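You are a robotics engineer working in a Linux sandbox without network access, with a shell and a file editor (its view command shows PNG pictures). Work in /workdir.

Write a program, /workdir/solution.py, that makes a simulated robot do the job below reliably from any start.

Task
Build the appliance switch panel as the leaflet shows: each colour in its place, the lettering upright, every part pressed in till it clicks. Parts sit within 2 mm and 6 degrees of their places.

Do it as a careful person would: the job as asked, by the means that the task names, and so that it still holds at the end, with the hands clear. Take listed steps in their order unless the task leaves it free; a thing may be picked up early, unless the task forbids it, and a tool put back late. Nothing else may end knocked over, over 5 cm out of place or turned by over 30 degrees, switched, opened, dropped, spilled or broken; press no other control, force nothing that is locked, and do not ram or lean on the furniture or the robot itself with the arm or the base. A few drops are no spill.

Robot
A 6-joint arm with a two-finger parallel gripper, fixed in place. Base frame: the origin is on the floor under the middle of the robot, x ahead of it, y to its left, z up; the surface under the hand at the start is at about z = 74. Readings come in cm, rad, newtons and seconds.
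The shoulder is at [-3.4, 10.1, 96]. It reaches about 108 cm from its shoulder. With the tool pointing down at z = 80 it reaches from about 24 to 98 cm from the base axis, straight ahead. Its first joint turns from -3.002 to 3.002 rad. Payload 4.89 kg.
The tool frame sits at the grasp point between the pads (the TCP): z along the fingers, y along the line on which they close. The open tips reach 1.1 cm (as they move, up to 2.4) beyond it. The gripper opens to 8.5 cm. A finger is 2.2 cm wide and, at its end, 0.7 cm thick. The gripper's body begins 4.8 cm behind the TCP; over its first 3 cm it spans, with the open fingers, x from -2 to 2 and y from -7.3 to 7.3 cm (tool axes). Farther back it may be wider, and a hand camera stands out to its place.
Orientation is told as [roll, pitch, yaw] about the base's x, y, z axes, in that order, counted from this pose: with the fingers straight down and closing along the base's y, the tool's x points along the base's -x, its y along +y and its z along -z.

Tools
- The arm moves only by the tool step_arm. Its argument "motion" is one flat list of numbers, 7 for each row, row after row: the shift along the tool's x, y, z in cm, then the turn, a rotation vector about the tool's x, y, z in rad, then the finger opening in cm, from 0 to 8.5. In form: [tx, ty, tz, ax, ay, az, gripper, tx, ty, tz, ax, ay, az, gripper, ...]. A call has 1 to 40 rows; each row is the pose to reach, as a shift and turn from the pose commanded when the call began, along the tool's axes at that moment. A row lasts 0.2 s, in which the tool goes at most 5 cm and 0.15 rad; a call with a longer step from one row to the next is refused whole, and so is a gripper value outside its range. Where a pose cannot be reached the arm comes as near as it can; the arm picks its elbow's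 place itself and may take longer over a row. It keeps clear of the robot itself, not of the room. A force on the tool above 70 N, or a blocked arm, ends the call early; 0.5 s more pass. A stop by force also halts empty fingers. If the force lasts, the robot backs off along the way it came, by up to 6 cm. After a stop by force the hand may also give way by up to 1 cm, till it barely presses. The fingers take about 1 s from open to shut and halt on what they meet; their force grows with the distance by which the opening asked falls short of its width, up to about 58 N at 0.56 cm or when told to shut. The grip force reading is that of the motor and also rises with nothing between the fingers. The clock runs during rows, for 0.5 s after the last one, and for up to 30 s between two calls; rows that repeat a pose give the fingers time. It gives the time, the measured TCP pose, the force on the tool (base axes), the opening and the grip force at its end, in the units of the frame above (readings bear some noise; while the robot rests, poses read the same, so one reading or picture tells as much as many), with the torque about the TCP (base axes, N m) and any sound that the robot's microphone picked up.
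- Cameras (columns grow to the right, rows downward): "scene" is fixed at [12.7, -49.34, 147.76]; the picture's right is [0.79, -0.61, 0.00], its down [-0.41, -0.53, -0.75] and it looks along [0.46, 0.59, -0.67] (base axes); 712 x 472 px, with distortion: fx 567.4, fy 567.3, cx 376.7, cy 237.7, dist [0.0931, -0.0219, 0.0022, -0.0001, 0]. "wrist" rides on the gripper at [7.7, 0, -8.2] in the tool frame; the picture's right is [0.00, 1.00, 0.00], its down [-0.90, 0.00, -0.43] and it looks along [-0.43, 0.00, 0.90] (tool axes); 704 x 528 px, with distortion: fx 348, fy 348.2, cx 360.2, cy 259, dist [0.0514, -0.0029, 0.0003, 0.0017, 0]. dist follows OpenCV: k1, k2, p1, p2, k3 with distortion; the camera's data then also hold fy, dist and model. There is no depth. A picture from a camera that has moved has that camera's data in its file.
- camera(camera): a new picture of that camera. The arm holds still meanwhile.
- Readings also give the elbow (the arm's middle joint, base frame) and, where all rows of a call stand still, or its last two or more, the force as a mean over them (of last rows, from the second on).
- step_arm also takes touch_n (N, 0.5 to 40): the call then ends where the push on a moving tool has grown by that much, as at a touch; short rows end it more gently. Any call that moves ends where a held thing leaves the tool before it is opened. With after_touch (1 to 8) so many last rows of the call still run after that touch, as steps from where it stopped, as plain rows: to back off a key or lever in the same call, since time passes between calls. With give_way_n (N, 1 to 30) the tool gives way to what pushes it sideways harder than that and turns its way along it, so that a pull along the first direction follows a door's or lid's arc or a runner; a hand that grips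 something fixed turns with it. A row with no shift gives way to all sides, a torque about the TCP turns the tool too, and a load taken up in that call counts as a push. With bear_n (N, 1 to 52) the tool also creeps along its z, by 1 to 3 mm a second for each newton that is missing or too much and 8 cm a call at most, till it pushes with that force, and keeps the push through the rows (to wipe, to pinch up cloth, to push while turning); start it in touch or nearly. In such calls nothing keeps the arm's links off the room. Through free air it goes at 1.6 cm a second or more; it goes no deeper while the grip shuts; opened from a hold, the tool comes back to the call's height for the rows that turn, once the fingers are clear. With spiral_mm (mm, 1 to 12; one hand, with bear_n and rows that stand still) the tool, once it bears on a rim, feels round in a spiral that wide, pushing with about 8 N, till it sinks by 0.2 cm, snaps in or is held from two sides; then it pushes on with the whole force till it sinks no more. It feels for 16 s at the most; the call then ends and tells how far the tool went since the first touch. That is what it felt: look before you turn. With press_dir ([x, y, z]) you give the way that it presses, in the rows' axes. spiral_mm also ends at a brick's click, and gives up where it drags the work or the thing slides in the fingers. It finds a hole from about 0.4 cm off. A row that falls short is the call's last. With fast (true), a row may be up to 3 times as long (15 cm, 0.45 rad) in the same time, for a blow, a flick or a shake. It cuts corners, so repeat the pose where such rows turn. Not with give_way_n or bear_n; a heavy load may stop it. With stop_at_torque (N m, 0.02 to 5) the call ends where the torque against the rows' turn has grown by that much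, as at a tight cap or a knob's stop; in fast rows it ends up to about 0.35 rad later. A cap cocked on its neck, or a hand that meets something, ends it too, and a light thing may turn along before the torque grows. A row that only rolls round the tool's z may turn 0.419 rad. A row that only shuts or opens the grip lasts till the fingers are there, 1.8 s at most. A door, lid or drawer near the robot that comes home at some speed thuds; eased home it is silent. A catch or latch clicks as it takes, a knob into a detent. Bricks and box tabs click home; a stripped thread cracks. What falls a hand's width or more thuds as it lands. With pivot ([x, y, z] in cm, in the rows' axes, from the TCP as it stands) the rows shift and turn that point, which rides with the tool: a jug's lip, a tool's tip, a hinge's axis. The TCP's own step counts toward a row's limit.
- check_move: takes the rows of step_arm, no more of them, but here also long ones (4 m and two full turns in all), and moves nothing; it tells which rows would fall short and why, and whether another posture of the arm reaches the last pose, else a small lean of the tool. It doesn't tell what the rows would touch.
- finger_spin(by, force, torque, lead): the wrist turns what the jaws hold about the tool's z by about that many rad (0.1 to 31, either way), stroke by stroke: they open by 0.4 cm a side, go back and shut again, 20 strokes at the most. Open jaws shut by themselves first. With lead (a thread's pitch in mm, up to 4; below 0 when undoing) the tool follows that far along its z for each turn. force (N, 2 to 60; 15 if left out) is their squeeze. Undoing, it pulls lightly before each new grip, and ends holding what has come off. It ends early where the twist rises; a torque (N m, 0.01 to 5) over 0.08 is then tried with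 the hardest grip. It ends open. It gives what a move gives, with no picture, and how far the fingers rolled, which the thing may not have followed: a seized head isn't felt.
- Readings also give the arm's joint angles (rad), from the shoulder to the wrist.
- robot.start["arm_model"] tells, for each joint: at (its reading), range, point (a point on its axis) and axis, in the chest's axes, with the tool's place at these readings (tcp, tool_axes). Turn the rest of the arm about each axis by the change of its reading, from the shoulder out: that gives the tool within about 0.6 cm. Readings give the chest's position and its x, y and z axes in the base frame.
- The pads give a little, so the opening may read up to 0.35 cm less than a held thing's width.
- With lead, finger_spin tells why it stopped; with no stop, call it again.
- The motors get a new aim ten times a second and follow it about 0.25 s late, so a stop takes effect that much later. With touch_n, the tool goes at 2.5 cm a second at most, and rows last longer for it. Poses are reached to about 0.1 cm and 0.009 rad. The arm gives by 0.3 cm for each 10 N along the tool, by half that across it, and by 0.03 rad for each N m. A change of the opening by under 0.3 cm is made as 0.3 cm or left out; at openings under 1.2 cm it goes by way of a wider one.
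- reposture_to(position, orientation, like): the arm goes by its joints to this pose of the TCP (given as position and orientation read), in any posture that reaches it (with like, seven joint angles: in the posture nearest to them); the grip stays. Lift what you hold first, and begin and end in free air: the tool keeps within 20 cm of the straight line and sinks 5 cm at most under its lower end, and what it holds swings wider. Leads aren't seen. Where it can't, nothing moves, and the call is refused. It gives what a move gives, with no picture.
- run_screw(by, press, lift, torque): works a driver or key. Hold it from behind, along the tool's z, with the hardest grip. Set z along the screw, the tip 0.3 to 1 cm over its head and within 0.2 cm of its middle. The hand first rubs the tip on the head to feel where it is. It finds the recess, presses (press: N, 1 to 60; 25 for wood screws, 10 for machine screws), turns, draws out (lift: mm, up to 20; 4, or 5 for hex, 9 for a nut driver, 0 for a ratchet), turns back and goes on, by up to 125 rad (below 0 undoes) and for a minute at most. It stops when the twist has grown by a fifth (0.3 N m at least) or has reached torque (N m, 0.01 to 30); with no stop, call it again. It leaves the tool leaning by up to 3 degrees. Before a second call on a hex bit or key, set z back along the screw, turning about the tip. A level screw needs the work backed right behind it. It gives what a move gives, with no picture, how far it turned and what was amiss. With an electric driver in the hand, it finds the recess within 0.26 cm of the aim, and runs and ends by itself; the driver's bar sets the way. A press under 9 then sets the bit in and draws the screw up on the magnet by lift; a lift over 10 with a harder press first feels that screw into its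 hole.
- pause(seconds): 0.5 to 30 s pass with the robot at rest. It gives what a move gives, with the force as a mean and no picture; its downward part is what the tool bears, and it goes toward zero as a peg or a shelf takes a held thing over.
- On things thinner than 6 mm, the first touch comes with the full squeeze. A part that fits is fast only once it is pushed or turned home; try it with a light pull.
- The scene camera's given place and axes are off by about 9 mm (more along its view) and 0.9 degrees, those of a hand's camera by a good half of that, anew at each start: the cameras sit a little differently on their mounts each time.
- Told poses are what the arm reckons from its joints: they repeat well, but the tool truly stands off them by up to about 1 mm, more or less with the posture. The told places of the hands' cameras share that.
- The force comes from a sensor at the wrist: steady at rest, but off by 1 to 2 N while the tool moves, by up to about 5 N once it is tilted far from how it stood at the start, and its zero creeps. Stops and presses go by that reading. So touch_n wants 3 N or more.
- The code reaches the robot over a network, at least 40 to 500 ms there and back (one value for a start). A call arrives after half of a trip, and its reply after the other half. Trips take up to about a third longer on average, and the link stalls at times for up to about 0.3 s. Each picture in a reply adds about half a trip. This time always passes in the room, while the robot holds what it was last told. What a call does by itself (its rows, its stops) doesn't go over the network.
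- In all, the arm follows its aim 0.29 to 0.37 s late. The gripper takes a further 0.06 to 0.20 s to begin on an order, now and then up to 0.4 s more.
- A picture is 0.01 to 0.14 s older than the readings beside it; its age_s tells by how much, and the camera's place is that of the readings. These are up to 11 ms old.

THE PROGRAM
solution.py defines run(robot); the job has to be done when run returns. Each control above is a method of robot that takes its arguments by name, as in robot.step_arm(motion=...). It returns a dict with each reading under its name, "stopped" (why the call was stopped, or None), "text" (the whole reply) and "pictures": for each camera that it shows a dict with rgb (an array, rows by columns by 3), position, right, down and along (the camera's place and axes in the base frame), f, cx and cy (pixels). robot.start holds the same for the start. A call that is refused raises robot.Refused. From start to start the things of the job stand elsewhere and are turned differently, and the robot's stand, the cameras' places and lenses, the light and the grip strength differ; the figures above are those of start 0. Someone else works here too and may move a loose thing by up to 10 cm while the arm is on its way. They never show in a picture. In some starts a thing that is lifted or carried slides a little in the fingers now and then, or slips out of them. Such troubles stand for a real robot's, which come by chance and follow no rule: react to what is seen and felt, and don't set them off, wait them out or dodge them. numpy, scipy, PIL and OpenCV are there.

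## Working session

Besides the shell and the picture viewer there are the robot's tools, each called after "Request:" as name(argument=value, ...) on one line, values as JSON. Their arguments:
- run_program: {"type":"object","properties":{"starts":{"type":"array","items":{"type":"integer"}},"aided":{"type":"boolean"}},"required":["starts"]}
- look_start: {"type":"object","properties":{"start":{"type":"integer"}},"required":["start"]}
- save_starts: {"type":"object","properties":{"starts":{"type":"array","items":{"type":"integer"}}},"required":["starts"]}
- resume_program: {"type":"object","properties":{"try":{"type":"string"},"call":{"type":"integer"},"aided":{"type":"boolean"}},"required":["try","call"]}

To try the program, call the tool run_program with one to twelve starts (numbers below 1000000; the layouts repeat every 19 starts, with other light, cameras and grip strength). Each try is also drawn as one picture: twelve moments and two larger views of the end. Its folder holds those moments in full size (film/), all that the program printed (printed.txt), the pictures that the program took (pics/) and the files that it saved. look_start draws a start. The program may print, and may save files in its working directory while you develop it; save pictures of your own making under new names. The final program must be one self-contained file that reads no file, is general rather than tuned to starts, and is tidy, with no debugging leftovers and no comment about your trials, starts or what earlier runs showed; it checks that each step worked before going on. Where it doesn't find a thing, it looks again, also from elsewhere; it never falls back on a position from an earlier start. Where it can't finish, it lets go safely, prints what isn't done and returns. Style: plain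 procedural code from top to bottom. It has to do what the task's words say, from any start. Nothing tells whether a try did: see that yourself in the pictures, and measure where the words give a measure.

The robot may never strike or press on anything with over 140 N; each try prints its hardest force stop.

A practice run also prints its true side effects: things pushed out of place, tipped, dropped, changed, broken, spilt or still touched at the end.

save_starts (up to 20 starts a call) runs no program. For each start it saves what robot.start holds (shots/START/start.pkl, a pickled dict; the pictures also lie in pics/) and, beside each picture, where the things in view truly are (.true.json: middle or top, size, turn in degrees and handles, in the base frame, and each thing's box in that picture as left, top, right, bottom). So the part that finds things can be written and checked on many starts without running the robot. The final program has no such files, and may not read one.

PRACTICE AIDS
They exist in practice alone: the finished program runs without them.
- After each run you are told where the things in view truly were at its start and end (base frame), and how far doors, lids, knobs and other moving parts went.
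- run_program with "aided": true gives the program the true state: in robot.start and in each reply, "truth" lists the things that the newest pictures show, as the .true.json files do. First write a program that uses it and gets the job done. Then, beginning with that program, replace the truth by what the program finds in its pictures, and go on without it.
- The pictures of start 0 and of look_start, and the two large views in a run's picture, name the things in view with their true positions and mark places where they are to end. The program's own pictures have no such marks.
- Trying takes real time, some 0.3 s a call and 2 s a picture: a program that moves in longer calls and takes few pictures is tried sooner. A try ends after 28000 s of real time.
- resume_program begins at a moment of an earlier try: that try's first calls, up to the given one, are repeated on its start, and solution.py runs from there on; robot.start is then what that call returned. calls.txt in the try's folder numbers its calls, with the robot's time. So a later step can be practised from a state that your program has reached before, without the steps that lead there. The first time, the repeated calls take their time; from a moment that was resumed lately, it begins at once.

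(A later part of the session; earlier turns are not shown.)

```bash
cd /workdir; cat src/d_camera.py src/e_find.py
```

```text
# ---------------------------------------------------------------- the hand camera

def finger_reach(opening):
    """How far the fingertips stand beyond the TCP."""
    return np.sqrt(33.06 - (opening / 2 - 0.55) ** 2) - 3.3


def finger_outlines(opening):
    """Corners of convex pieces that hold the fingers and their links, in the tool frame."""
    inner, tip = opening / 2, finger_reach(opening)
    pieces = []
    for side in (1, -1):
        pad = lattice([-1.12, 1.12], [inner, inner + 0.8], [tip - 3.9, tip])
        back = lattice([-0.85, 0.85], [inner + 0.7, inner + 1.5], [tip - 4.5, tip - 0.2])
        link = np.vstack([lattice([-1.5, 1.5], [inner, inner + 2.2], [tip - 3.7]),
                          lattice([-1.9, 1.9], [inner - 0.3, inner + 3.3], [tip - 4.8]),
                          lattice([-2, 2], [0.5, 7.4], [-6.5])])
        pieces += [piece * [1, side, 1] for piece in (pad, back, link)]
    return pieces + [lattice([-2, 2], [-4, 4], [-7, -4.8])]


def camera_pose(view, skew):
    return view["told"] @ pose(skew[:3], rot(skew[3:]))


def project(view, points):
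    """Pixels of points that are given in the camera's frame."""
    depth = np.maximum(points[..., 2], 0.5)
    x, y = points[..., 0] / depth, points[..., 1] / depth
    k1, k2, p1, p2, k3 = view["dist"]
    r = np.minimum(x * x + y * y, 4)
    s = 1 + r * (k1 + r * (k2 + r * k3))
    return np.stack([view["cx"] + view["f"] * (x * s + 2 * p1 * x * y + p2 * (r + 2 * x * x)),
                     view["cy"] + view["fy"] * (y * s + p1 * (r + 2 * y * y) + 2 * p2 * x * y)], -1)


def pixels(view, points):
    return project(view, apply(inv(view["eye"]), points))


def on_level(view, uv, height):
    """Where the rays of these pixels meet a level plane."""
    K = np.array([[view["f"], 0, view["cx"]], [0, view["fy"], view["cy"]], [0, 0, 1]])
    flat = cv2.undistortPoints(np.array(uv, float).reshape(-1, 1, 2), K, np.array(view["dist"]))[:, 0]
    eye = view["eye"]
    rays = np.c_[flat, np.ones(len(flat))] @ eye[:3, :3].T
    return eye[:3, 3] + rays * ((height - eye[2, 3]) / np.minimum(rays[:, 2], -1e-3))[:, None]


def paint(canvas, uv, value=1):
    hull = cv2.convexHull(np.round(np.clip(uv, -2000, 2000) * 16).astype(np.int32))
    cv2.fillConvexPoly(canvas, hull, value, cv2.LINE_8, 4)


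def block_out(view, outlines, margin=3):
    """The same view, with the convex pieces given by their corners left out of account."""
    mask = np.zeros(view["free"].shape, np.uint8)
    eye = inv(view["eye"])
    for corners in outlines:
        local = apply(eye, corners)
        if local[:, 2].max() > 1:
            paint(mask, project(view, local))
    mask = cv2.dilate(mask, np.ones((2 * margin + 1,) * 2, np.uint8))
    return {**view, "free": view["free"] & (mask == 0)}


def make_view(picture, opening):
    view = dict(picture)
    view["told"] = pose(picture["position"], np.c_[picture["right"], picture["down"], picture["along"]])
    view["tool"] = view["told"] @ inv(state["mount"])
    view["eye"] = camera_pose(view, state["skew"])
    view["image"] = cv2.GaussianBlur(np.asarray(picture["rgb"], np.float32), (0, 0), 0.8)
    view["free"] = np.ones(view["image"].shape[:2], bool)
    margin = 3 if state["skew"].any() else 20
    return block_out(view, [apply(view["tool"], piece) for piece in finger_outlines(opening)], margin)


def sample(image, uv):
    grid = uv.reshape(len(uv), -1, 2).astype(np.float32)
    values = cv2.remap(image, grid, None, cv2.INTER_LINEAR, borderMode=cv2.BORDER_REPLICATE)
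    return values.reshape(*uv.shape[:-1], *image.shape[2:])


def in_picture(view, uv, border=5):
    height, width = view["free"].shape
    seen = (uv > border).all(-1) & (uv < [width - 1 - border, height - 1 - border]).all(-1)
    column, row = np.round(uv[seen]).astype(int).T
    seen[seen] = view["free"][row, column]
    return seen


# ---------------------------------------------------------------- fitting shapes to edges

def hidden(solids, points, eye):
    """Which points a solid hides from the eye."""
    out = np.zeros(len(points), bool)
    for body in solids:
        normals, offsets = body["planes"][:, :3], body["planes"][:, 3]
        rate = (eye - points) @ normals.T + 1e-9
        t = (offsets - 0.015 - points @ normals.T) / rate
        out |= np.where(rate < 0, t, 0).max(1) < np.where(rate > 0, t, 1).min(1)
    return out


def visible_edges(view, model, M):
    """Edge points in sight, with pixels and normals; M takes the model into the camera's frame."""
    E, eye = model["samples"], inv(M)[:3, 3]
    a, b = (E[:, 2:] * (eye - E[:, :1])).sum(-1).T
    E = E[(a * b < 0) | ((a > 0) & ((E[:, 2] * E[:, 3]).sum(1) < 0.85))]
    E = E[in_picture(view, project(view, apply(M, E[:, 0])))]
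    E = E[~hidden(model["solids"], E[:, 0], eye)]
    uv = project(view, apply(M, E[:, 0]))
    along = unit(project(view, apply(M, E[:, 0] + 0.01 * E[:, 1])) - uv)
    return E[:, 0], uv, along[:, ::-1] * [-1, 1]


def find_edges(view, uv, normals, reach):
    """The offset to the likeliest edge along each normal, and a weight for it."""
    if not len(uv):
        return np.zeros(0), np.zeros(0)
    steps = np.arange(-2 * reach - 1.5, 2 * reach + 1.6, 0.5)
    line = uv[:, None] + steps[:, None] * normals[:, None]
    along = (normals[:, ::-1] * [1, -1])[:, None]
    profile = sum(sample(view["image"], line + k * along) for k in (-1, 0, 1)) / 3
    slope = norm(profile[:, 2:] - profile[:, :-2])
    a, b, c, steps = slope[:, :-2], slope[:, 1:-1], slope[:, 2:], steps[2:-2]
    merit = np.where((b >= a) & (b > c), np.sqrt(b) * np.exp(-0.5 * (steps / reach) ** 2), 0)
    best = np.arange(len(uv)), merit.argmax(1)
    offsets = steps[best[1]] + 0.25 * (a - c)[best] / np.minimum((a - 2 * b + c)[best], -1e-6)
    return offsets, np.where(merit[best] > 0, np.clip((b[best] - 2) / 12, 0, 1), 0)


def best_shift(view, model, T, span, depths=(0,)):
    """T moved by up to span cm across the line of sight, and by one of the depths along it,
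    to where its edges match best."""
    eye = view["eye"]
    best = 0, T
    for depth in depths:
        trial = shifted(T, depth * unit(T[:3, 3] - eye[:3, 3]))
        points, uv, normals = visible_edges(view, model, inv(eye) @ trial)
        if len(uv) < 10:
            continue
        scale = view["f"] / apply(inv(eye) @ trial, points)[:, 2].mean()
        steps = np.arange(-np.ceil(span * scale), np.ceil(span * scale) + 1)
        shifts = lattice(steps, steps)
        thin = slice(None, None, 1 + len(uv) // 200)
        at, across = uv[thin, None] + shifts, normals[thin, None]
        slope = norm(sample(view["image"], at + across) - sample(view["image"], at - across))
        merit = np.sqrt(np.minimum(slope, 60)).mean(0)
        if merit.max() > best[0]:
            best = merit.max(), shifted(trial, eye[:3, :2] @ shifts[merit.argmax()] / scale)
    return best[1]


def fit(pairs, place, spread, reaches):
    """Adjusts a vector v so that, for each (view, model) of pairs, the model at place(v) in the
    camera's frame lies on the view's edges. spread is the expected size of v's entries.
    Returns v and the share of edge points that were matched."""
    spread = np.array(spread, float)
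    v = np.zeros(len(spread))
    for reach in reaches:
        found = []
        for (view, model), M in zip(pairs, place(v)):
            points, uv, normals = visible_edges(view, model, M)
            offsets, weights = find_edges(view, uv, normals, reach)
            found.append((view, points, uv + offsets[:, None] * normals, normals, weights))
        weights = np.concatenate([row[4] for row in found])
        if weights.sum() < 8:
            return v, 0.0

        def misses(v):
            return np.concatenate([((project(view, apply(M, points)) - goal) * normals).sum(1)
                                   for (view, points, goal, normals, _), M in zip(found, place(v))])

        miss = misses(v)
        J = np.stack([misses(v + step) - miss for step in np.diag(spread) * 0.01], 1) / 0.01
        u = np.zeros(len(v))
        for _ in range(4):
            w = weights / (1 + ((miss + J @ u) / (0.4 * reach)) ** 2)
            u = -np.linalg.solve(J.T * w @ J + 4 * np.eye(len(v)), J.T * w @ miss + 4 * v / spread)
        v = v + u * spread
    return v, float(np.mean((np.abs(miss + J @ u) < 1) & (weights > 0.15)))


def fit_pose(views, model, T, spread, reaches=(3, 2, 1.5, 1, 1)):
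    """The model's pose near T that matches the views' edges, and how well it does."""
    eyes = [inv(view["eye"]) for view in views]
    v, match = fit([(view, model) for view in views], lambda v: [eye @ nudged(T, v) for eye in eyes],
                   spread, reaches)
    return nudged(T, v), match


def calibrate(views, box):
    """Finds the camera's offset on its mount and the box's pose; returns the pose and its match."""
    spread = np.array([0.6, 0.6, 0.8, 0.01, 0.01, 0.01, 1, 1, 0.03, 0.0003, 0.0003, 0.03])

    def place(v):
        return [inv(camera_pose(view, state["skew"] + v[:6])) @ nudged(box, v[6:]) for view in views]

    for model, span in ((BOX_FLOOR, 2.7), (BOX_FLOOR, 0.8), (BOX, 0.4)):
        views = [{**view, "eye": camera_pose(view, state["skew"])} for view in views]
        depths = np.linspace(-span, span, 7)
        seen = [inv(view["eye"]) @ best_shift(view, model, box, span, depths) for view in views]

        def misses(v):
            rows = [(M - S)[:3, 3] / [0.05, 0.05, 0.2] for M, S in zip(place(v), seen)]
            return np.r_[np.ravel(rows), v / spread]

        v = least_squares(misses, np.zeros(12), x_scale=spread, loss="soft_l1").x
        state["skew"], box = state["skew"] + v[:6], nudged(box, v[6:])
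    v, match = fit([(view, BOX) for view in views], place, spread, (4, 3, 2, 2, 1.5, 1, 1, 1))
    state["skew"] = state["skew"] + v[:6]
    return nudged(box, v[6:]), match

# ---------------------------------------------------------------- finding things

# Colours in log space: hue in degrees, strength and its spread, spread across the hue,
# and lightness against the table nearby with its spread.
COLOURS = {
    "table": (49, 0.35, 0.06, 0.02, -0.03, 0.18),
    "dark": (30, 0.03, 0.09, 0.04, -0.85, 0.26),
    "pale": (45, 0.0, 0.08, 0.035, 0.28, 0.3),
    "wood": (60, 0.21, 0.04, 0.02, 0.12, 0.15),
    "hole": (45, 0.32, 0.12, 0.06, -0.8, 0.45),
    "brown": (34, 0.36, 0.11, 0.035, -0.15, 0.28),
    "red": (6, 0.85, 0.22, 0.08, 0.15, 0.28),
    "orange": (51, 0.87, 0.22, 0.09, 0.28, 0.25),
    "yellow": (83, 1.05, 0.3, 0.07, 0.3, 0.25),
    "green": (137, 0.6, 0.16, 0.14, -0.1, 0.3),
    "blue": (237, 0.55, 0.16, 0.08, 0.05, 0.3),
}


def hue_axes(colour):
    return rot(Z * COLOURS[colour][0] * DEG)[:2, :2].astype(np.float32)


TABLE_CHROMA = hue_axes("table")[:, 0] * COLOURS["table"][1]


def chroma_and_light(image):
    logs = np.log(image + 8)
    return logs[..., :2] - logs[..., 1:], logs.max(-1)


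def colour_cast(view):
    """The camera's tint, from the bare table that fills most of the view."""
    chroma = chroma_and_light(view["image"])[0][view["free"]][::7]
    usual = np.median(chroma, 0)
    for _ in range(3):
        usual = np.median(chroma[norm(chroma - usual) < 0.1], 0)
    return usual - TABLE_CHROMA


def colour_evidence(view):
    """For each colour a map that is positive where a pixel has it and is not bare table."""
    chroma, light = chroma_and_light(view["image"])
    chroma = chroma - state["cast"]
    bare = ((norm(chroma - TABLE_CHROMA) < 0.12) & view["free"]).astype(np.float32)
    sums = cv2.resize(np.dstack([light * bare, bare]), None, fx=1 / 8, fy=1 / 8, interpolation=cv2.INTER_AREA)
    sums = cv2.GaussianBlur(sums, (0, 0), 5) + 0.02 * sums.mean((0, 1)) + np.float32([5e-4, 1e-4])
    light = light - cv2.resize(sums[..., 0] / sums[..., 1], bare.shape[::-1])
    glaring = view["image"].min(-1) > 228
    chroma[glaring], light[glaring] = 0, np.maximum(light[glaring], 0.5)
    costs = {}
    for colour, (_, strength, along, across, lightness, spread) in COLOURS.items():
        turned = cv2.transform(chroma, hue_axes(colour).T)
        costs[colour] = 0.5 * (((turned[..., 0] - strength) / along) ** 2 + (turned[..., 1] / across) ** 2
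                               + ((light - lightness) / spread) ** 2)
    bar = np.minimum(costs["table"] - 1, 4.5)
    evidence = {colour: np.clip(bar - cost, -2.5, 3.5) for colour, cost in costs.items()}
    return {**evidence, "table": np.clip(4.5 - costs["table"], -2.5, 3.5), "light": light}


def middle(model):
    return (model["corners"].min(0) + model["corners"].max(0)) / 2


def radius(model):
    return norm(model["corners"] - middle(model)).max()


def resting(model, up):
    """The model's pose at rest on z = 0, over the origin, with its axis 'up' on top."""
    faces = ConvexHull(model["corners"] - middle(model)).equations
    under = faces[np.argmax(faces[:, :3] @ up / faces[:, 3])]
    R = Rotation.align_vectors([-Z], [under[:3]])[0].as_matrix()
    return pose(-Z * under[3] - R @ middle(model), R)


def turned_about(T, point, angle):
    return pose(point, rot(Z * angle)) @ shifted(T, -point)


def window(view, centre, half, cells):
    """The evidence within half cm of a point, resampled to so many cells for each cm."""
    uv = pixels(view, centre)
    zoom = cells * apply(inv(view["eye"]), centre)[2] / view["f"]
    size = 2 * int(half * cells * 1.25) + 1
    corner = uv - (size // 2) / zoom
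    warp = np.c_[zoom * np.eye(2), -zoom * corner]
    maps = {colour: cv2.warpAffine(values * view["free"], warp, (size, size)) for colour, values in view["evidence"].items()}
    return {"view": view, "maps": maps, "corner": corner, "zoom": zoom, "cells": cells}


def stamp(maps, model, uv, eye_height):
    """Slides a model's silhouette, given by its corners' pixels about a centre, over evidence maps.
    Returns the best score and the centre's pixel there."""
    half = min(int(np.abs(uv).max()) + 4, (min(maps["table"].shape) - 1) // 2)
    labels = np.zeros((2 * half + 1,) * 2, np.uint8)
    pieces = np.split(uv + half, np.cumsum([len(body["corners"]) for body in model["solids"]])[:-1])
    colours = list(dict.fromkeys(body["colour"] for body in model["solids"]))
    for body, piece in sorted(zip(model["solids"], pieces),
                              key=lambda pair: -np.abs(pair[0]["corners"][[0, -1], 2] - eye_height).min()):
        paint(labels, piece, 1 + colours.index(body["colour"]))
    rim = (cv2.dilate(labels, np.ones((7, 7), np.uint8)) > 0) & (labels == 0)
    scores = 0
    for index, colour in enumerate(colours, 1):
        inside = (labels == index).astype(np.float32)
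        kernel = inside - rim * np.float32(0.5 * inside.sum() / max(1, (labels > 0).sum()))
        scores = scores + cv2.matchTemplate(maps[colour], kernel, cv2.TM_CCORR)
    _, score, _, place = cv2.minMaxLoc(scores)
    return score, np.array(place) + half


def correlate(patch, model, T):
    """The best score for the model, turned as in T, anywhere in a window, and its pose there."""
    view, centre = patch["view"], apply(T, middle(model))
    uv = pixels(view, np.vstack([centre, apply(T, model["corners"])]))
    eye_height = apply(inv(T), view["eye"][:3, 3])[2]
    score, place = stamp(patch["maps"], model, (uv[1:] - uv[0]) * patch["zoom"], eye_height)
    found = on_level(view, [place / patch["zoom"] + patch["corner"]], centre[2])[0]
    return score / patch["cells"] ** 2, shifted(T, found - centre)


def plan_view(views, centre, half, colours, cell=0.35):
    """The views' mean evidence on a level grid about centre; rows run along y, columns along x."""
    steps = np.arange(-half, half, cell)
    grid = centre + np.dstack([*np.meshgrid(steps, steps), np.zeros((len(steps),) * 2)])
    sums, count = dict.fromkeys(colours, 0), 0.01
    for view in views:
        uv = pixels(view, grid)
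        seen = in_picture(view, uv).astype(np.float32)
        count = count + seen
        for colour in colours:
            sums[colour] = sums[colour] + sample(view["evidence"][colour], uv) * seen
    return grid, {colour: sums[colour] / count for colour in colours}


def search_flat(views, model, centre, span, turns=(-180, 180)):
    """The pose of a large, flat thing whose marked face is level with centre, within span cm of it."""
    colours = {"table"} | {body["colour"] for body in model["solids"]}
    grid, maps = plan_view(views, centre, span + radius(model) + 2, colours)
    cell = grid[0, 1, 0] - grid[0, 0, 0]

    def trial(degrees):
        R = rot(Z * degrees * DEG)
        score, (column, row) = stamp(maps, model, (model["corners"] @ R.T)[:, :2] / cell, 100)
        return score, degrees, pose(grid[row, column] * [1, 1, 0] + Z * TABLE, R)

    rough = max(map(trial, np.arange(*turns, 6)), key=lambda option: option[0])[1]
    return max(map(trial, rough + np.arange(-4, 5)), key=lambda option: option[0])[2]


def find_plate(views, name, centre, span):
    """The frame or the cover, on its stand or on the table."""
    model = SHAPES[name]
    T = search_flat(views, model, centre * [1, 1, 0] + Z * (TABLE + 1.8), span, (-180, 180) if name == "frame" else (-90, 90))
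    view = max(views, key=lambda view: share_in_sight(view, name, shifted(T, Z)))
    T = best_shift(view, model, shifted(T, Z), 0.6, np.arange(-0.9, 2, 0.3))
    T, match = fit_pose([view], model, T, [0.3, 0.3, 0.3, 0.03, 0.03, 0.03], (4, 3, 2, 1.5, 1, 1))
    return {"name": name, "pose": T, "match": match, "sight": share_in_sight(view, name, T)}


def search(view, names, centre, span):
    """The likeliest of the named things, at rest within span cm of centre."""
    size = max(radius(SHAPES[name]) for name in names)
    patch = window(view, centre, size + span + 0.5, 20 / size)
    level = pose(centre * [1, 1, 0] + Z * TABLE)
    trials = []
    for name in names:
        for index, (rest, turns) in enumerate(RESTS[name]):
            score, T = max((correlate(patch, SHAPES[name], level @ pose(R=rot(Z * yaw)) @ rest)
                            for yaw in np.arange(0, turns, 15) * DEG), key=lambda option: option[0])
            odds = 1 if index == 0 else 0.8
            trials.append((score * odds, odds, name, T))
    found = []
    for _, odds, name, T in sorted(trials, key=lambda trial: -trial[0])[:4]:
        model = SHAPES[name]
        centre = apply(T, middle(model))
        patch = window(view, centre, size + 1, 30 / size)
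        score, T = max((correlate(patch, model, turned_about(T, centre, yaw * DEG)) for yaw in range(-9, 10, 3)),
                       key=lambda option: option[0])
        T, match = fit_pose([view], model, T, [0.3, 0.3, 0.01, 0.02, 0.02, 0.1])
        area = (silhouette(view, name, T) & view["free"]).sum() * (patch["zoom"] / patch["cells"]) ** 2
        found.append({"name": name, "pose": T, "match": match, "rank": score * odds * (1 + match),
                      "merit": score / max(area, 1), "sight": share_in_sight(view, name, T)})
    return max(found, key=lambda thing: thing["rank"])


def outlines(name, T):
    return [apply(T, body["corners"]) for body in SHAPES[name]["solids"]]


def silhouette(view, name, T):
    mask = np.zeros(view["free"].shape, np.uint8)
    for corners in outlines(name, T):
        paint(mask, pixels(view, corners))
    return mask > 0


def share_in_sight(view, name, T):
    return in_picture(view, pixels(view, apply(T, SHAPES[name]["samples"][:, 0]))).mean()


def head_lightness(view, T):
    """How light the upper face of a module's head is, against the table."""
    points = lattice(np.linspace(-1, 1, 6), np.linspace(-1, 1, 6), np.linspace(-1, 1, 6)) * 0.7
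    up = np.argmax(np.abs(T[2, :3]))
    points[:, up] = np.sign(T[2, up])
    uv = pixels(view, apply(T, points * [1.5, 1.2, 0.49] + Z * 0.66))
    return np.median(sample(view["evidence"]["light"], uv))


def small_parts(view, centre, reach):
    """The small parts that a view shows within reach cm of centre."""
    evidence = view["evidence"]
    vivid = np.max([evidence[colour] for colour in ("dark", "red", "green", "blue")], 0) > 1
    scale = view["f"] / norm(view["eye"][:3, 3] - centre)
    density = cv2.GaussianBlur((vivid & view["free"]).astype(np.float32), (0, 0), 0.6 * scale)
    rows, columns = np.nonzero((density == cv2.dilate(density, np.ones((9, 9)))) & (density > 0.3))
    parts = []
    for row, column in sorted(zip(rows, columns), key=lambda at: -density[at]):
        seed = on_level(view, [(column, row)], TABLE + 1.2)[0]
        if norm((seed - centre)[:2]) > reach or not view["free"][row, column]:
            continue
        near = window(view, seed, 3.5, 4)["maps"]
        amount = {colour: (values > 1).sum() / 16 for colour, values in near.items()}
        names = [name for name in SMALL if amount[TINTS[name]] > 0.4 and amount[SHAPES[name]["solids"][0]["colour"]] > 1]
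        if not names or amount["table"] < 10:
            continue
        part = search(view, [name for name in names if name != "fan"], seed, 1.5)
        if part["merit"] > 1.3 and part["match"] > 0.35:
            if part["name"] == "dimmer":
                part["light"] = head_lightness(view, part["pose"])
                if part["light"] < 0.33:
                    part["name"] = "fan"
            parts.append(part)
            view = block_out(view, outlines(part["name"], part["pose"]), 1)
    return parts


MODULES = ("oven", "hob", "fridge", "dishwasher", "dimmer", "fan", "microwave", "fuse")
SMALL = MODULES + ("grommet", "knob", "earth block", "neutral block", "carrier")
TINTS = {name: SHAPES[name]["solids"][2 if name in MODULES else 0]["colour"] for name in SHAPES}


def rests(name):
    """Ways to lie on the table, each with the turn in degrees after which it looks the same."""
    if name in MODULES:
        ways = (-Y, 360), (Z, 180), (X, 360), (-Z, 180)
    elif name == "carrier":
        ways = (Z, 180), (Y, 360), (X, 360), (-Z, 180)
    elif name == "grommet":
        ways = (Z, 1), (rot(Z * 7.5 * DEG) @ X, 360), (-Z, 1)
    elif name == "knob":
        ways = (Z, 1), (rot(Z * 7.5 * DEG) @ X, 180)
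    else:
        ways = (Z, 180), (X, 360)
    return [(resting(SHAPES[name], up), turns) for up, turns in ways]


RESTS = {name: rests(name) for name in SHAPES}
```

```bash
cd /workdir; cat dev/env.py dev/dl.py dev/collect.py dev/t3.py dev/t4.py
```

```text
import sys,time,glob; sys.path.insert(0,'/workdir/dev')
for f in sorted(glob.glob('/workdir/src/[a-z]_*.py')): exec(compile(open(f).read(),f,'exec'))
from dl import *; from mont import mont
np.set_printoptions(precision=3,suppress=True,linewidth=170)
def overlay(view,items,s=2,box=None,col=(255,0,255),dim=False):
    im=cv2.resize(np.ascontiguousarray(view['rgb'][...,::-1]),None,fx=s,fy=s,interpolation=cv2.INTER_CUBIC); A=[]
    if dim:
        m=cv2.resize(view['free'].astype('u1'),im.shape[1::-1])==0; im[m]=im[m]*0.6+np.array([80,40,0])
    for sh,T in items:
        P,uv,n=visible_edges(view,sh,inv(view['eye'])@T); A.append(uv)
        for u in uv: cv2.circle(im,tuple((((u+.5)*s-.5)*16).astype(int)),10,col,-1,cv2.LINE_AA,4)
    if box:
        A=np.vstack(A); m=((A.min(0)+A.max(0))/2*s).astype(float) if len(A) else (0,0)
        im=cv2.getRectSubPix(im,box,tuple(m))
    return im
NAMES={'cable grommet':'grommet','earth terminal block':'earth block','neutral terminal block':'neutral block','grid frame':'frame','cover plate':'cover','fuse carrier':'carrier','control knob':'knob'}
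def truth_pose(t):
    n=NAMES.get(t['name'],t['name'].split()[0]); c=np.array(t['centre'],float); y=t['yaw']*DEG
    if n not in SHAPES: return None
    z=SHAPES[n]['corners'][:,2]
    if 'module' in t['name']: R=rot(Z*y)@rot(Y*-87.5*DEG)@rot(Z*90*DEG); c[2]=75.24
    else: R=rot(Z*(y+90*DEG)); c[2]=74+z.max()/2+(1.2 if n in('frame','cover') else 0)
    return n,pose(c-R[:,2]*(z.min()+z.max())/2,R)
def truths(d):
    out=[]
    for tr in [d['start']['truth']]+[s[3] for s in d['shots']]:
        for t in tr:
            r=truth_pose(t)
            if r and not any(r[0]==n and norm(r[1][:3,3]-T[:3,3])<1 for n,T in out): out.append(r)
    return out
CAL=pickle.load(open('/workdir/dev/cal.pkl','rb'))
def use(k):
    d=load(k); state.update(mount=d['mount'],skew=CAL[k][0],box=CAL[k][1]); return d
def ortho(v,T,half,s=40,z=0,grid=True):
    hx,hy=half if np.ndim(half) else (half,half)
    a=np.arange(-hx,hx,1/s); b=np.arange(-hy,hy,1/s); P=lattice(-a,-b,[z]).reshape(len(a),len(b),3)
    im=np.ascontiguousarray(sample(v['rgb'],pixels(v,apply(T,P)))[...,::-1])
    if grid:
        for i in range(-int(hx),int(hx)+1):
            for j in range(-int(hy),int(hy)+1): cv2.circle(im,(int((hy-j)*s),int((hx-i)*s)),2 if i%5==0 and j%5==0 else 1,(255,0,255),-1)
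    return im
import pickle,glob,cv2,numpy as np
def files():
    return {int(f.split('start')[1].split('/')[0]):f for f in sorted(glob.glob('/workdir/runs/00[6-9]_start*/data.pkl'))}
def load(k):
    d=pickle.load(open(files()[k],'rb'))
    for n,c,T,tr in d['shots']: c['rgb']=cv2.imdecode(c['rgb'],1)
    return d
import pickle
def view_pose(target,dist,yaw,pitch):
    R=rot(Z*yaw)@rot(Y*pitch)@DOWN
    return pose(target,R@state['mount'][:3,:3])@pose([0,0,-dist])@inv(state['mount'])
def run(robot):
    state.update(robot=robot,heard='',opening=8.5,tool=reported_pose(robot.start)); state['aim']=state['tool']; read_arm_model(robot.start)
    c=robot.start['pictures']['wrist']; state['mount']=inv(state['tool'])@pose(c['position'],np.c_[c['right'],c['down'],c['along']])
    out=[]
    def shot(name,T):
        z=max(T[2,3],state['aim'][2,3],88); A=state['aim'].copy(); A[2,3]=z; B=T.copy(); B[2,3]=z
        if not move(A,B,T,T): print(name,state['reply']['text'])
        r=robot.camera(camera='wrist'); c=r['pictures']['wrist']; c['rgb']=cv2.imencode('.png',c['rgb'])[1]
        out.append((name,c,state['tool'],state['reply']['truth']))
    shot('over',pose([48,5,112],rot(Y*10*DEG)@DOWN))
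    tr=robot.start['truth']; g=[t for t in tr if t['name']=='grid frame'][0]['centre']; B=np.array([g[0]+1,g[1]-30,74])
    for yaw,pitch,dist in [(0,0,27),(90,0,19),(150,8,24),(0,28,21),(-90,0,19),(-45,-20,22)]:
        T=view_pose(B+[0,0,3],dist,yaw*DEG,pitch*DEG)
        if joints_for(T) is None: print('no',yaw,pitch); continue
        shot('cal',T)
    for x,y in [(-16,-36),(-16,-12),(-16,12),(-16,36),(13,36),(13,12),(13,-12),(13,-36)]:
        t=B+[x,y,0]
        for pitch in (15,8,0,-8,-16):
            T=view_pose(t,34,bearing(t)*0.5,pitch*DEG)
            if joints_for(T) is not None: shot('survey',T); break
        else: print('no',x,y)
    rng=np.random.default_rng(int(robot.start['position'][0]*100))
    parts=[t for t in tr if 'grid' not in t['name'] and 'cover' not in t['name']]
    for t in sorted([parts[i] for i in rng.permutation(len(parts))[:8]],key=lambda t:t['centre'][1]):
        p=np.array(t['centre'])
        for pitch in (10,0,-10,-20):
            T=view_pose(p,20,bearing(p),pitch*DEG)
            if joints_for(T) is not None and T[0,3]<B[0]+17: shot('near',T); break
    pickle.dump(dict(shots=out,start={k:v for k,v in robot.start.items() if k!='pictures'},mount=state['mount'],B=B),open('data.pkl','wb'))
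exec(open('/workdir/dev/env.py').read())
ks=[int(a) for a in sys.argv[1:]] or sorted(files())
ims=[]; LL={}
for k in ks:
    d=use(k); TR=truths(d); t0=time.time()
    views=[(n,make_view(c,8.5)) for n,c,T,tr in d['shots']]
    state['cast']=colour_cast(views[0][1]); seen=set(); G=[]
    for i,(n,v) in enumerate(views):
        if n not in('survey','near'): continue
        v=block_out(v,[apply(state['box'],b['corners']) for b in BOX['solids']]+[apply(T,lattice([-7.6,7.6],[-8,8],[-1.2,0.8])) for nm,T in TR if nm in('frame','cover')],1)
        c=on_level(v,[(v['cx'],v['cy'])],TABLE)[0]
        for p in small_parts(v,c,24 if n=='survey' else 9):
            pc=apply(p['pose'],middle(SHAPES[p['name']]))
            j=np.argmin([norm(apply(T,middle(SHAPES[nm]))-pc) for nm,T in TR]); nm,T=TR[j]; e=norm(apply(T,middle(SHAPES[nm]))-pc)
            ax=np.arccos(min(1,T[:3,2]@p['pose'][:3,2]))/DEG
            if nm not in('grommet','knob'): ax=max(ax,np.arccos(min(1,abs(T[:3,0]@p['pose'][:3,0])))/DEG)
            ok=nm==p['name'] and e<0.4 and ax<8
            if 'light' in p and p['sight']>.8: LL.setdefault(nm,[]).append(p['light'])
            if ok: seen.add(j); G.append((n=='near',e,ax,p['merit'],p['match']))
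            elif p['sight']>.6 and not (p['name']=='knob' and e>2.5 and p['pose'][2,2]>.9):
                print('  BAD',len(ims),k,i,n,p['name'],'truth',nm,'e %.2f ax %.0f merit %.2f match %.2f sight %.2f'%(e,ax,p['merit'],p['match'],p['sight']))
                im=overlay(v,[(SHAPES[p['name']],p['pose'])],3,(240,240),dim=True).copy(); cv2.putText(im,str(len(ims))+p['name'],(3,15),0,.5,(255,255,255)); ims.append(im)
    G=np.array(G); N=G[G[:,0]>0]
    print(k,'missing',[nm for j,(nm,T) in enumerate(TR) if j not in seen and nm in SMALL],'near e',N[:,1].max().round(2),'ax',N[:,2].max().round(1),'merit',np.percentile(G[:,3],[0,10,50]),'match',np.percentile(G[:,4],[0,10,50]),round(time.time()-t0,1))
if ims: mont(ims[:54],9)
for k,v in LL.items(): print(k,np.percentile(v,[0,5,50,95,100]))
exec(open('/workdir/dev/env.py').read())
def ev(c):
    v=make_view(c,8.5); v['evidence']=colour_evidence(v); return v
LF={2:(88.7,21.3,-93),9:(96.1,14.7,-89),10:(105.9,8.1,-93),11:(99.3,22.2,-91),12:(100.5,21.8,-89),13:(90.2,21.4,-92),17:(100.3,26.7,-92),19:(94.9,22.7,-87)}
def sm(D): return np.r_[D[:3],D[5]/DEG].round(2)
for k in sorted(files()):
    d=use(k); TR=dict(truths(d)); t0=time.time(); sk=state['skew']; state['skew']=np.zeros(6); box=state['box']
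    state['cast']=colour_cast(make_view(d['shots'][0][1],8.5))
    B=search_flat([ev(d['shots'][0][1])],BOX,np.array([62,5,75.5]),35)
    B2=search_flat([ev(d['shots'][1][1])],BOX,B[:3,3]+Z*1.5,5)
    state['skew']=sk; t1=time.time()
    V=[block_out(ev(c),[apply(box,b['corners']) for b in BOX['solids']],1) for n,c,T,tr in d['shots'][:15]]
    L0=search_flat(V[:7],LEAFLET_FOOT,box[:3,3],40,(-60,60))
    L=search_flat(V[7:],LEAFLET_FOOT,box[:3,3],40,(-60,60))
    V=[block_out(v,[apply(L,np.vstack([lattice([-.5,19],[-21.5,21.5],[0]),lattice([9,13],[-21.5,21.5],[27])]))]) for v in V[7:]]
    C=find_plate(V,'cover',box[:3,3],50)
    V=[block_out(v,[apply(C['pose'],lattice([-7.6,7.6],[-8,8],[-1.2,0.8]))]) for v in V]
    F=find_plate(V,'frame',box[:3,3],50)
    print(k,sm(difference(B,box)),sm(difference(B2,box)),'L',sm(difference(L,box)),sm(difference(L0,L)),sm(difference(L,pose([*LF[k][:2],74],rot(Z*(LF[k][2]+90)*DEG))@pose([-9.3,0,0]))) if k in LF else '',
          '\n     C',sm(difference(C['pose'],TR['cover'])),round(C['match'],2),round(C['sight'],2),'F',sm(difference(F['pose'],TR['frame'])),round(F['match'],2),round(F['sight'],2),round(t1-t0,1),round(time.time()-t1,1))
```

View /workdir/start0/pics/000_scene.png

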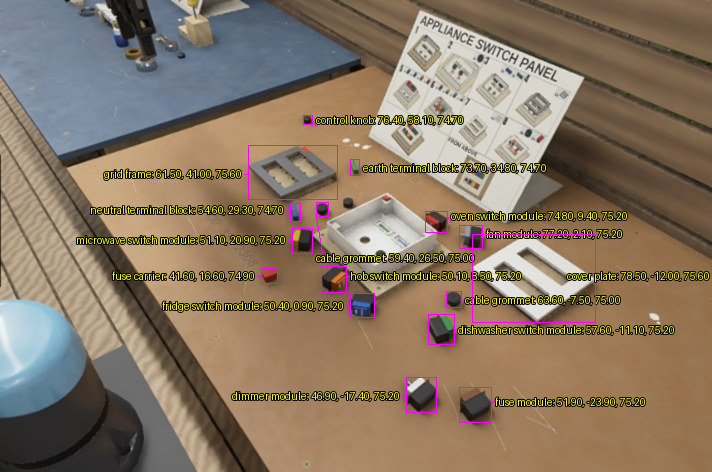

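```bash
cd /workdir; cat dev/e3.py; ls runs/005_start0 | head -50; cat runs/005_start0/printed.txt | head -120
```

```text
def tip(w): return np.sqrt(33.06-(w/2-0.55)**2)-3.3
def show(tag,r):
    extra={k:v for k,v in r.items() if k not in('text','time','position','orientation','wrist_force','torque','width','gripper_force','joint angles','elbow',"joints allow a turn about the tool's z of",'chest position','chest axes','truth','pictures','stopped')}
    last=[l for l in r['text'].split('\n') if ':' not in l[:45] or l.startswith('stop')]
    print(tag,r['position'],r['orientation'],'F',r['wrist_force'],'w',r['width'],r['gripper_force'],r['stopped'] or '',extra or '',last or '')
def settle(p,R):
    r=go((p,R,None),(p,R,None))
    q,Q=pose_of(r); print('  err',(q-p).round(2),rvec(Q@R.T).round(4))
def over(p,R,g=None,z=90):
    a=S['p'].copy(); a[2]=z; b=np.array(p,float); b[2]=z
    go((a,None,None),(b,R,g),(p,R,g))
def pick(xy,ztip,yaw,w,op):
    R=rz(yaw)@R0; p=np.array([*xy,ztip+tip(w)])
    over(p+[0,0,4],R,op); settle(p,R); show('grip',go((None,None,0))); show('lift',go((p+[0,0,6],None,None)))
def probe(xy,ztip,yaw,w,name,n=8,dz=0.15,start=0.5):
    R=rz(yaw)@R0; p=np.array([*xy,ztip+tip(w)])
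    over(p+[0,0,2.5],R); snap(name); settle(p+[0,0,start],R)
    for i in range(1,n+1):
        r=go((p+[0,0,start-i*dz],R,None)); show(f'  {name} {start-i*dz:.2f} dz={r["position"][2]-p[2]:.2f}',r)
        if r['wrist_force'][2]>40: break
    go((p+[0,0,0.0],R,None)); go((None,None,w+0.7)); go((p+[0,0,8],R,None)); snap(name+'_after')
def run(robot):
    init(robot); B=np.array([62.43,11.115])
    for i,yaw in enumerate([-38,52]):
        go(([33,-23,108],rz(d(yaw))@ry(d(-42))@R0 if i else rz(d(52))@ry(d(-42))@R0@rz(d(-90)),3)); snap(f'hand{i}','scene')
    go(([45,10,100],R0,4))
    pick([59.37,26.55],74.95,0,2.5,4); probe(B+[-2,2.4],75.5+0.15,0,2.5,'grommet',16,start=1.05)
    pick([54.51,29.39],74.55,1.173-np.pi/2+np.pi/2,1.2,2.6); probe(B+[3,-2.8],75.5+0.55,d(90),1.2,'block',14,start=0.6)
    pick([61.4,41.08],75.35,d(90),2.5,4.2); probe(B,78.85,d(90),2.5,'frame',16,start=1.05)
    for name,c,yaw,slot in [('hob',[50.135,8.4],1.8014,[3.1,1.25]),('dim',[46.85,-17.405],-1.5044,[-3.1,3.75]),('fuse',[51.964,-23.396],-1.702,[-3.1,-3.75])]:
        Rm=rz(yaw)@ry(d(-87.5)); Tm=np.array([*c,75.25])
        th=d(30); R=rz(yaw)@ry(-th)@R0
        if np.cos(yaw)<-0.7: print('limit')
        p=Tm+Rm@[0,0,0.07]+R[:,2]*(0.45-tip(4.2))
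        over(p-5*R[:,2],R,5.6,92); snap(name+'_pre'); settle(p,R); show('grip',go((None,None,0))); go((p+[0,0,8],None,None)); snap(name+'_held')
        Rg=Rm.T@R; pg=Rm.T@(p-Tm)
        Ru=rz(d(90)); c=np.array([40,30,76.0]); R2=Ru@Rg; p2=c+Ru@pg
        over(p2+[0,0,1],R2,None,90); snap(name+'_turned'); show('down',go((p2-[0,0,.5],R2,None),step=0.2,touch_n=3)); go((None,None,5.6)); go((p2-5*R2[:,2],None,None)); 
        over(c+[0,0,9],rz(d(90))@R0,4.4); snap(name+'_up')
        pick(c[:2],76.3,d(90),3,4.4); probe(B+slot,79.5+0.3,d(-90),3,name,16,dz=0.25,start=2.25)
    pick([78.467,-11.864],75.5,d(90),3.06,4.4); probe(B,80.9,d(90),3.06,'cover',8,start=1.05)
    snap('cover_scene','scene')
    go((None,None,0)); p=np.array([*B,80.3+2.42]); R=rz(d(0))@R0; over(p+[0,0,1.5],R)
    for i in range(14):
        r=go((p+[0,0,1-i*.2],R,None)); show(f' press dz={r["position"][2]-p[2]:.2f}',r)
        if r['wrist_force'][2]>45: break
    go((p+[0,0,8],R,4)); snap('cover_done')
    pick([65.04,25.32],74.4,0,2.1,3.6); probe(B+[-3.1,3.75],80.7+0.4,0,2.1,'knob',16,start=1.2)
    pick([41.58,16.7],75.1,-1.71+np.pi/2,1.6,3); probe(B+[-3.1,-3.75],80.65+0.1,0,1.6,'carrier',16,start=1.2)
    over([60,11,92],R0,8.5); snap('end')
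block.pkl
block_after.pkl
calls.txt
carrier.pkl
carrier_after.pkl
cover.pkl
cover_after.pkl
cover_done.pkl
cover_scene.pkl
dim.pkl
dim_after.pkl
dim_held.pkl
dim_pre.pkl
dim_turned.pkl
dim_up.pkl
end.pkl
film
film.png
frame.pkl
frame_after.pkl
fuse.pkl
fuse_after.pkl
fuse_held.pkl
fuse_pre.pkl
fuse_turned.pkl
fuse_up.pkl
grommet.pkl
grommet_after.pkl
hand0.pkl
hand1.pkl
hob.pkl
hob_after.pkl
hob_held.pkl
hob_pre.pkl
hob_turned.pkl
hob_up.pkl
knob.pkl
knob_after.pkl
pics
printed.txt
solution.py
  err [ 0.01 -0.01 -0.01] [ 0.     0.002 -0.002]
grip [59.38, 26.54, 77.35] [0.0, 0.002, -0.002] F [0.6, -0.2, 0.0] w 2.43 58.2  {'mean force': [0.4, -0.01, -0.07]} 
lift [59.36, 26.53, 83.39] [0.0, 0.002, -0.002] F [0.0, -0.2, -0.5] w 2.43 57.5   
  err [-0.08 -0.01  0.02] [0.    0.002 0.   ]
  grommet 0.90 dz=0.86 [60.38, 13.51, 78.92] [0.0, 0.002, -0.002] F [-0.2, 0.3, -0.1] w 2.43 57.7   
  grommet 0.75 dz=0.75 [60.39, 13.52, 78.81] [0.0, 0.002, -0.002] F [-0.2, 0.4, 0.2] w 2.43 57.5   
  grommet 0.60 dz=0.56 [60.38, 13.51, 78.62] [0.0, 0.002, 0.0] F [-0.1, -0.4, 0.4] w 2.43 58.1   
  grommet 0.45 dz=0.48 [60.39, 13.53, 78.54] [0.0, 0.002, 0.0] F [0.1, 0.1, 0.4] w 2.43 57.7   
  grommet 0.30 dz=0.27 [60.39, 13.51, 78.33] [-0.001, 0.002, -0.002] F [0.7, -0.5, 0.4] w 2.43 57.3   
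  grommet 0.15 dz=0.14 [60.4, 13.49, 78.2] [0.0, 0.002, 0.0] F [0.8, -0.2, 0.1] w 2.43 56.4   
  grommet 0.00 dz=0.09 [60.41, 13.49, 78.15] [0.0, 0.002, 0.0] F [0.2, -0.2, 2.6] w 2.43 57.5   
  grommet -0.15 dz=0.10 [60.42, 13.5, 78.16] [0.0, 0.002, 0.0] F [-0.5, 0.0, 5.2] w 2.43 57.9   
  grommet -0.30 dz=0.09 [60.46, 13.51, 78.15] [0.0, 0.0, 0.0] F [-1.3, 0.3, 9.8] w 2.43 57.8   
  grommet -0.45 dz=0.09 [60.46, 13.52, 78.15] [-0.002, -0.001, -0.002] F [-0.7, -1.5, 11.7] w 2.43 57.7   
  grommet -0.60 dz=0.08 [60.45, 13.5, 78.14] [0.0, -0.004, 0.0] F [-0.6, 0.1, 16.6] w 2.43 57.6   
  grommet -0.75 dz=0.08 [60.47, 13.51, 78.14] [-0.002, -0.002, -0.002] F [-2.1, -1.5, 19.0] w 2.43 58.0   
  grommet -0.90 dz=-0.03 [60.44, 13.47, 78.03] [0.002, -0.002, 0.0] F [-3.4, -0.1, 23.0] w 2.43 57.4  {'heard': 'snap'} 
  grommet -1.05 dz=-0.03 [60.44, 13.47, 78.03] [0.002, -0.002, -0.002] F [-4.1, -2.3, 24.0] w 2.43 57.6   
  grommet -1.20 dz=-0.03 [60.44, 13.47, 78.03] [0.0, -0.002, -0.002] F [-5.5, -1.8, 29.3] w 2.43 57.3   
  grommet -1.35 dz=-0.03 [60.44, 13.48, 78.03] [0.0, -0.002, -0.002] F [-6.4, -2.0, 31.6] w 2.43 57.8   
  err [-0.02  0.04  0.  ] [0.0026 0.0011 0.002 ]
grip [54.49, 29.42, 76.99] [0.002, -0.002, 1.175] F [0.4, -0.3, 0.0] w 1.22 57.2  {'mean force': [0.2, -0.21, -0.05]} 
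lift [54.45, 29.41, 83.01] [0.002, -0.002, 1.175] F [0.1, 0.1, -0.8] w 1.22 57.6   
  err [-0.06 -0.01  0.02] [-0.002   0.002   0.0022]
  block 0.45 dz=0.41 [65.37, 8.32, 78.91] [0.002, 0.002, 1.573] F [0.0, -0.1, -0.4] w 1.22 57.8   
  block 0.30 dz=0.31 [65.41, 8.34, 78.81] [0.002, 0.002, 1.573] F [0.7, 0.0, -0.1] w 1.22 57.3   
  block 0.15 dz=0.10 [65.41, 8.33, 78.6] [0.002, 0.002, 1.573] F [0.6, 0.2, 0.6] w 1.22 58.3   
  block 0.00 dz=0.10 [65.41, 8.33, 78.6] [0.002, 0.0, 1.573] F [-0.2, 0.1, 2.8] w 1.22 57.7   
  block -0.15 dz=0.09 [65.43, 8.33, 78.59] [0.002, 0.002, 1.573] F [-0.8, 0.0, 7.3] w 1.22 57.7   
  block -0.30 dz=0.07 [65.46, 8.33, 78.57] [0.0, 0.002, 1.573] F [-1.1, 0.5, 9.5] w 1.22 58.0   
  block -0.45 dz=0.06 [65.44, 8.31, 78.56] [-0.003, 0.002, 1.572] F [0.5, 0.5, 11.1] w 1.22 57.8   
  block -0.60 dz=0.00 [65.45, 8.33, 78.5] [0.002, -0.002, 1.572] F [-3.3, 1.1, 15.1] w 1.22 57.9  {'heard': 'snap'} 
  block -0.75 dz=0.00 [65.45, 8.33, 78.5] [0.002, -0.002, 1.572] F [-1.7, 2.9, 16.6] w 1.22 57.7   
  block -0.90 dz=0.00 [65.44, 8.33, 78.5] [0.0, -0.002, 1.572] F [-3.4, 2.7, 21.5] w 1.22 57.6   
  block -1.05 dz=0.00 [65.44, 8.33, 78.5] [0.0, -0.002, 1.572] F [-3.8, 2.9, 24.0] w 1.22 57.8   
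  block -1.20 dz=0.00 [65.44, 8.33, 78.5] [0.0, -0.002, 1.572] F [-5.1, 2.9, 28.6] w 1.22 57.8   
  block -1.35 dz=0.00 [65.44, 8.33, 78.5] [-0.002, -0.002, 1.573] F [-5.7, 3.3, 30.8] w 1.22 57.7   
  block -1.50 dz=-0.01 [65.44, 8.33, 78.49] [-0.002, 0.0, 1.574] F [-7.2, 3.0, 35.6] w 1.22 57.7   
  err [-0.05  0.   -0.03] [0.     0.     0.0032]
grip [61.35, 41.08, 77.76] [0.0, -0.002, 1.573] F [-1.2, -0.4, 1.6] w 3.53 57.6  {'mean force': [-0.15, 0.02, 0.32]} 
lift [61.38, 41.05, 83.74] [0.0, 0.0, 1.574] F [0.1, 0.1, -1.4] w 3.53 57.8   
  err [-0.06 -0.01  0.02] [0.002  0.     0.0012]
  frame 0.90 dz=0.88 [62.41, 11.1, 82.14] [0.0, -0.002, 1.574] F [-0.2, 0.1, -0.9] w 3.53 58.0   
  frame 0.75 dz=0.76 [62.41, 11.09, 82.02] [0.0, -0.002, 1.573] F [-0.1, 0.0, -0.9] w 3.53 57.2   
  frame 0.60 dz=0.60 [62.38, 11.1, 81.86] [0.0, -0.002, 1.575] F [0.0, 0.4, -0.9] w 3.53 58.2   
  frame 0.45 dz=0.45 [62.39, 11.1, 81.71] [0.0, -0.002, 1.573] F [-0.3, 0.3, -0.4] w 3.53 58.0   
  frame 0.30 dz=0.28 [62.41, 11.11, 81.54] [0.0, -0.002, 1.574] F [0.2, 0.0, -0.8] w 3.53 58.2   
  frame 0.15 dz=0.16 [62.4, 11.09, 81.42] [0.0, -0.002, 1.573] F [-0.1, 0.3, -1.0] w 3.53 58.3   
  frame 0.00 dz=0.11 [62.41, 11.09, 81.37] [0.0, -0.002, 1.574] F [0.1, 0.1, 1.3] w 3.53 58.1   
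  frame -0.15 dz=0.09 [62.43, 11.1, 81.35] [0.0, -0.002, 1.574] F [-0.6, 0.0, 4.6] w 3.53 58.0   
  frame -0.30 dz=0.09 [62.45, 11.1, 81.35] [-0.002, -0.002, 1.574] F [-1.3, -0.1, 9.0] w 3.53 58.0   
  frame -0.45 dz=0.09 [62.47, 11.11, 81.35] [-0.002, -0.002, 1.572] F [0.2, -1.3, 11.7] w 3.53 57.7   
  frame -0.60 dz=0.08 [62.46, 11.11, 81.34] [-0.002, -0.002, 1.574] F [-3.2, 0.2, 17.1] w 3.53 57.9   
  frame -0.75 dz=0.08 [62.46, 11.1, 81.34] [-0.002, -0.002, 1.574] F [-0.1, 0.7, 18.6] w 3.53 57.8   
  frame -0.90 dz=0.08 [62.46, 11.11, 81.34] [-0.004, 0.0, 1.574] F [-3.1, -0.9, 23.4] w 3.53 57.8   
  frame -1.05 dz=0.07 [62.46, 11.11, 81.33] [-0.006, 0.0, 1.574] F [-2.7, 0.7, 25.2] w 3.53 58.1   
  frame -1.20 dz=0.04 [62.45, 11.1, 81.3] [-0.007, -0.002, 1.574] F [-3.2, 0.9, 27.2] w 3.53 57.5   
  frame -1.35 dz=-0.21 [62.46, 11.08, 81.05] [-0.007, -0.002, 1.574] F [-3.6, 0.9, 27.3] w 3.53 58.4   
OFF time: 110.3
position: [50.5, 6.66, 78.21]
orientation: [0.002, -0.527, 1.8]
wrist_force: [-0.7, -1.4, -2.6]
torque: [0.36, -0.07, -0.01]
width: 5.62
gripper_force: 0.0
joint angles: [-0.394, 0.372, 0.0, 2.211, 2.255, 1.15, -2.265]
elbow: [20.5, -5.29, 135.61]
joints allow a turn about the tool's z of: [5.236, -0.698]
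chest position: [0.0, 0.0, 96.01]
chest axes: [[1.0, 0.0, 0.0], [0.0, 1.0, 0.0], [0.0, 0.0, 1.0]]
stops so far: 1, the hardest at 144 N
stopped in row 3: the force on the tool passed its limit at 144 N (the readings are from after the stop); the commanded pose is now the measured one
  err [ 0.14 -0.8   1.41] [ 0.0029  0.0025 -0.0004]
grip [50.53, 6.64, 78.26] [0.002, -0.527, 1.8] F [-1.3, -1.4, -0.7] w 3.0 57.7  {'mean force': [-1.08, -1.24, -1.78], 'stops so far': '1, the hardest at 144 N'} ['stops so far: 1, the hardest at 144 N']
down [40.03, 31.46, 77.89] [0.004, 1.002, 1.572] F [-0.8, 2.6, 3.7] w 3.0 58.0 stopped in row 3: the force on the tool changed by as much as was asked; the commanded pose now lies on the row's line, as far along as the tool got {'stops so far': '1, the hardest at 144 N', 'stopped in row 3': "the force on the tool changed by as much as was asked; the commanded pose now lies on the row's line, as far along as the tool got"} ['stops so far: 1, the hardest at 144 N', "stopped in row 3: the force on the tool changed by as much as was asked; the commanded pose now lies on the row's line, as far along as the tool got"]
  err [-0.02 -0.02 -0.03] [-0.001  -0.002   0.0002]
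grip [39.98, 29.98, 78.66] [-0.002, 0.001, 1.571] F [0.0, 0.2, 0.4] w 3.0 58.2  {'mean force': [-0.18, 0.28, 0.39], 'stops so far': '1, the hardest at 144 N'} ['stops so far: 1, the hardest at 144 N']
lift [40.02, 30.03, 84.71] [-0.002, 0.001, 1.571] F [0.0, 0.3, -0.8] w 3.0 57.4  {'stops so far': '1, the hardest at 144 N'} ['stops so far: 1, the hardest at 144 N']
  err [0.06 0.11 0.02] [-0.      0.003   0.0058]
  hob 2.00 dz=2.00 [65.61, 12.48, 84.17] [-0.003, 0.0, -1.565] F [-0.3, 0.2, -0.1] w 3.0 58.0  {'stops so far': '1, the hardest at 144 N'} ['stops so far: 1, the hardest at 144 N']
  hob 1.75 dz=2.00 [65.61, 12.48, 84.17] [-0.003, 0.0, -1.565] F [0.0, -0.1, 3.2] w 3.0 57.2  {'stops so far': '1, the hardest at 144 N'} ['stops so far: 1, the hardest at 144 N']
  hob 1.50 dz=1.98 [65.64, 12.48, 84.15] [-0.003, 0.002, -1.565] F [-2.0, -0.4, 13.2] w 3.0 57.5  {'stops so far': '1, the hardest at 144 N'} ['stops so far: 1, the hardest at 144 N']
  hob 1.25 dz=1.97 [65.66, 12.51, 84.14] [-0.002, 0.002, -1.565] F [-0.8, -1.1, 14.2] w 3.0 57.4  {'stops so far': '1, the hardest at 144 N'} ['stops so far: 1, the hardest at 144 N']
  hob 1.00 dz=1.96 [65.66, 12.5, 84.13] [0.0, 0.005, -1.566] F [-1.0, -0.4, 19.8] w 3.0 57.9  {'stops so far': '1, the hardest at 144 N'} ['stops so far: 1, the hardest at 144 N']
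  hob 0.75 dz=1.88 [65.68, 12.46, 84.05] [0.002, 0.007, -1.567] F [-2.1, -1.0, 25.1] w 3.0 57.4  {'stops so far': '1, the hardest at 144 N'} ['stops so far: 1, the hardest at 144 N']
  hob 0.50 dz=1.85 [65.69, 12.42, 84.02] [0.001, 0.003, -1.569] F [-6.0, -3.5, 30.8] w 3.0 57.4  {'stops so far': '1, the hardest at 144 N'} ['stops so far: 1, the hardest at 144 N']
  hob 0.25 dz=1.72 [65.68, 12.24, 83.89] [0.001, 0.002, -1.569] F [-6.4, -7.0, 33.4] w 3.0 58.1  {'stops so far': '1, the hardest at 144 N'} ['stops so far: 1, the hardest at 144 N']
OFF time: 146.8
position: [65.68, 12.2, 83.85]
orientation: [0.001, 0.002, -1.569]
wrist_force: [-7.0, -7.6, 37.5]
torque: [0.17, 0.31, -0.1]
width: 3.0
gripper_force: 58.2
joint angles: [-0.021, 0.485, 0.0, 1.798, 2.283, 1.569, 1.55]
elbow: [25.81, 0.28, 133.6]
joints allow a turn about the tool's z of: [1.396, -4.538]
chest position: [-0.08, -0.04, 95.99]
chest axes: [[1.0, 0.0, 0.001], [0.0, 1.0, 0.0003], [-0.001, -0.0003, 1.0]]
stops so far: 1, the hardest at 144 N
  hob 0.00 dz=1.68 [65.68, 12.2, 83.85] [0.001, 0.002, -1.569] F [-7.0, -7.6, 37.5] w 3.0 58.2  {'stops so far': '1, the hardest at 144 N'} ['stops so far: 1, the hardest at 144 N']
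OFF time: 147.8
position: [65.63, 12.21, 83.78]
orientation: [-0.003, 0.002, -1.569]
wrist_force: [-4.1, -0.8, 3.6]
torque: [-0.08, 0.16, -0.01]
width: 3.0
gripper_force: 57.3
joint angles: [-0.021, 0.483, 0.0, 1.799, 2.279, 1.569, 1.548]
elbow: [25.81, 0.28, 133.6]
joints allow a turn about the tool's z of: [1.396, -4.538]
chest position: [-0.0, 0.0, 96.0]
chest axes: [[1.0, 0.0001, 0.0001], [-0.0001, 1.0, 0.0], [-0.0001, 0.0, 1.0]]
heard: snap
stops so far: 2, the hardest at 144 N
stopped in row 1: the force on the tool passed its limit at 79 N (the readings are from after the stop); the commanded pose is now the measured one
  hob -0.25 dz=1.61 [65.63, 12.21, 83.78] [-0.003, 0.002, -1.569] F [-4.1, -0.8, 3.6] w 3.0 57.3 stopped in row 1: the force on the tool passed its limit at 79 N (the readings are from after the stop); the commanded pose is now the measured one {'heard': 'snap', 'stops so far': '2, the hardest at 144 N', 'stopped in row 1': 'the force on the tool passed its limit at 79 N (the readings are from after the stop); the commanded pose is now the measured one'} ['stops so far: 2, the hardest at 144 N', 'stopped in row 1: the force on the tool passed its limit at 79 N (the readings are from after the stop); the commanded pose is now the measured one']
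OFF time: 148.8
position: [65.61, 12.19, 83.76]
orientation: [0.002, 0.007, -1.569]
```

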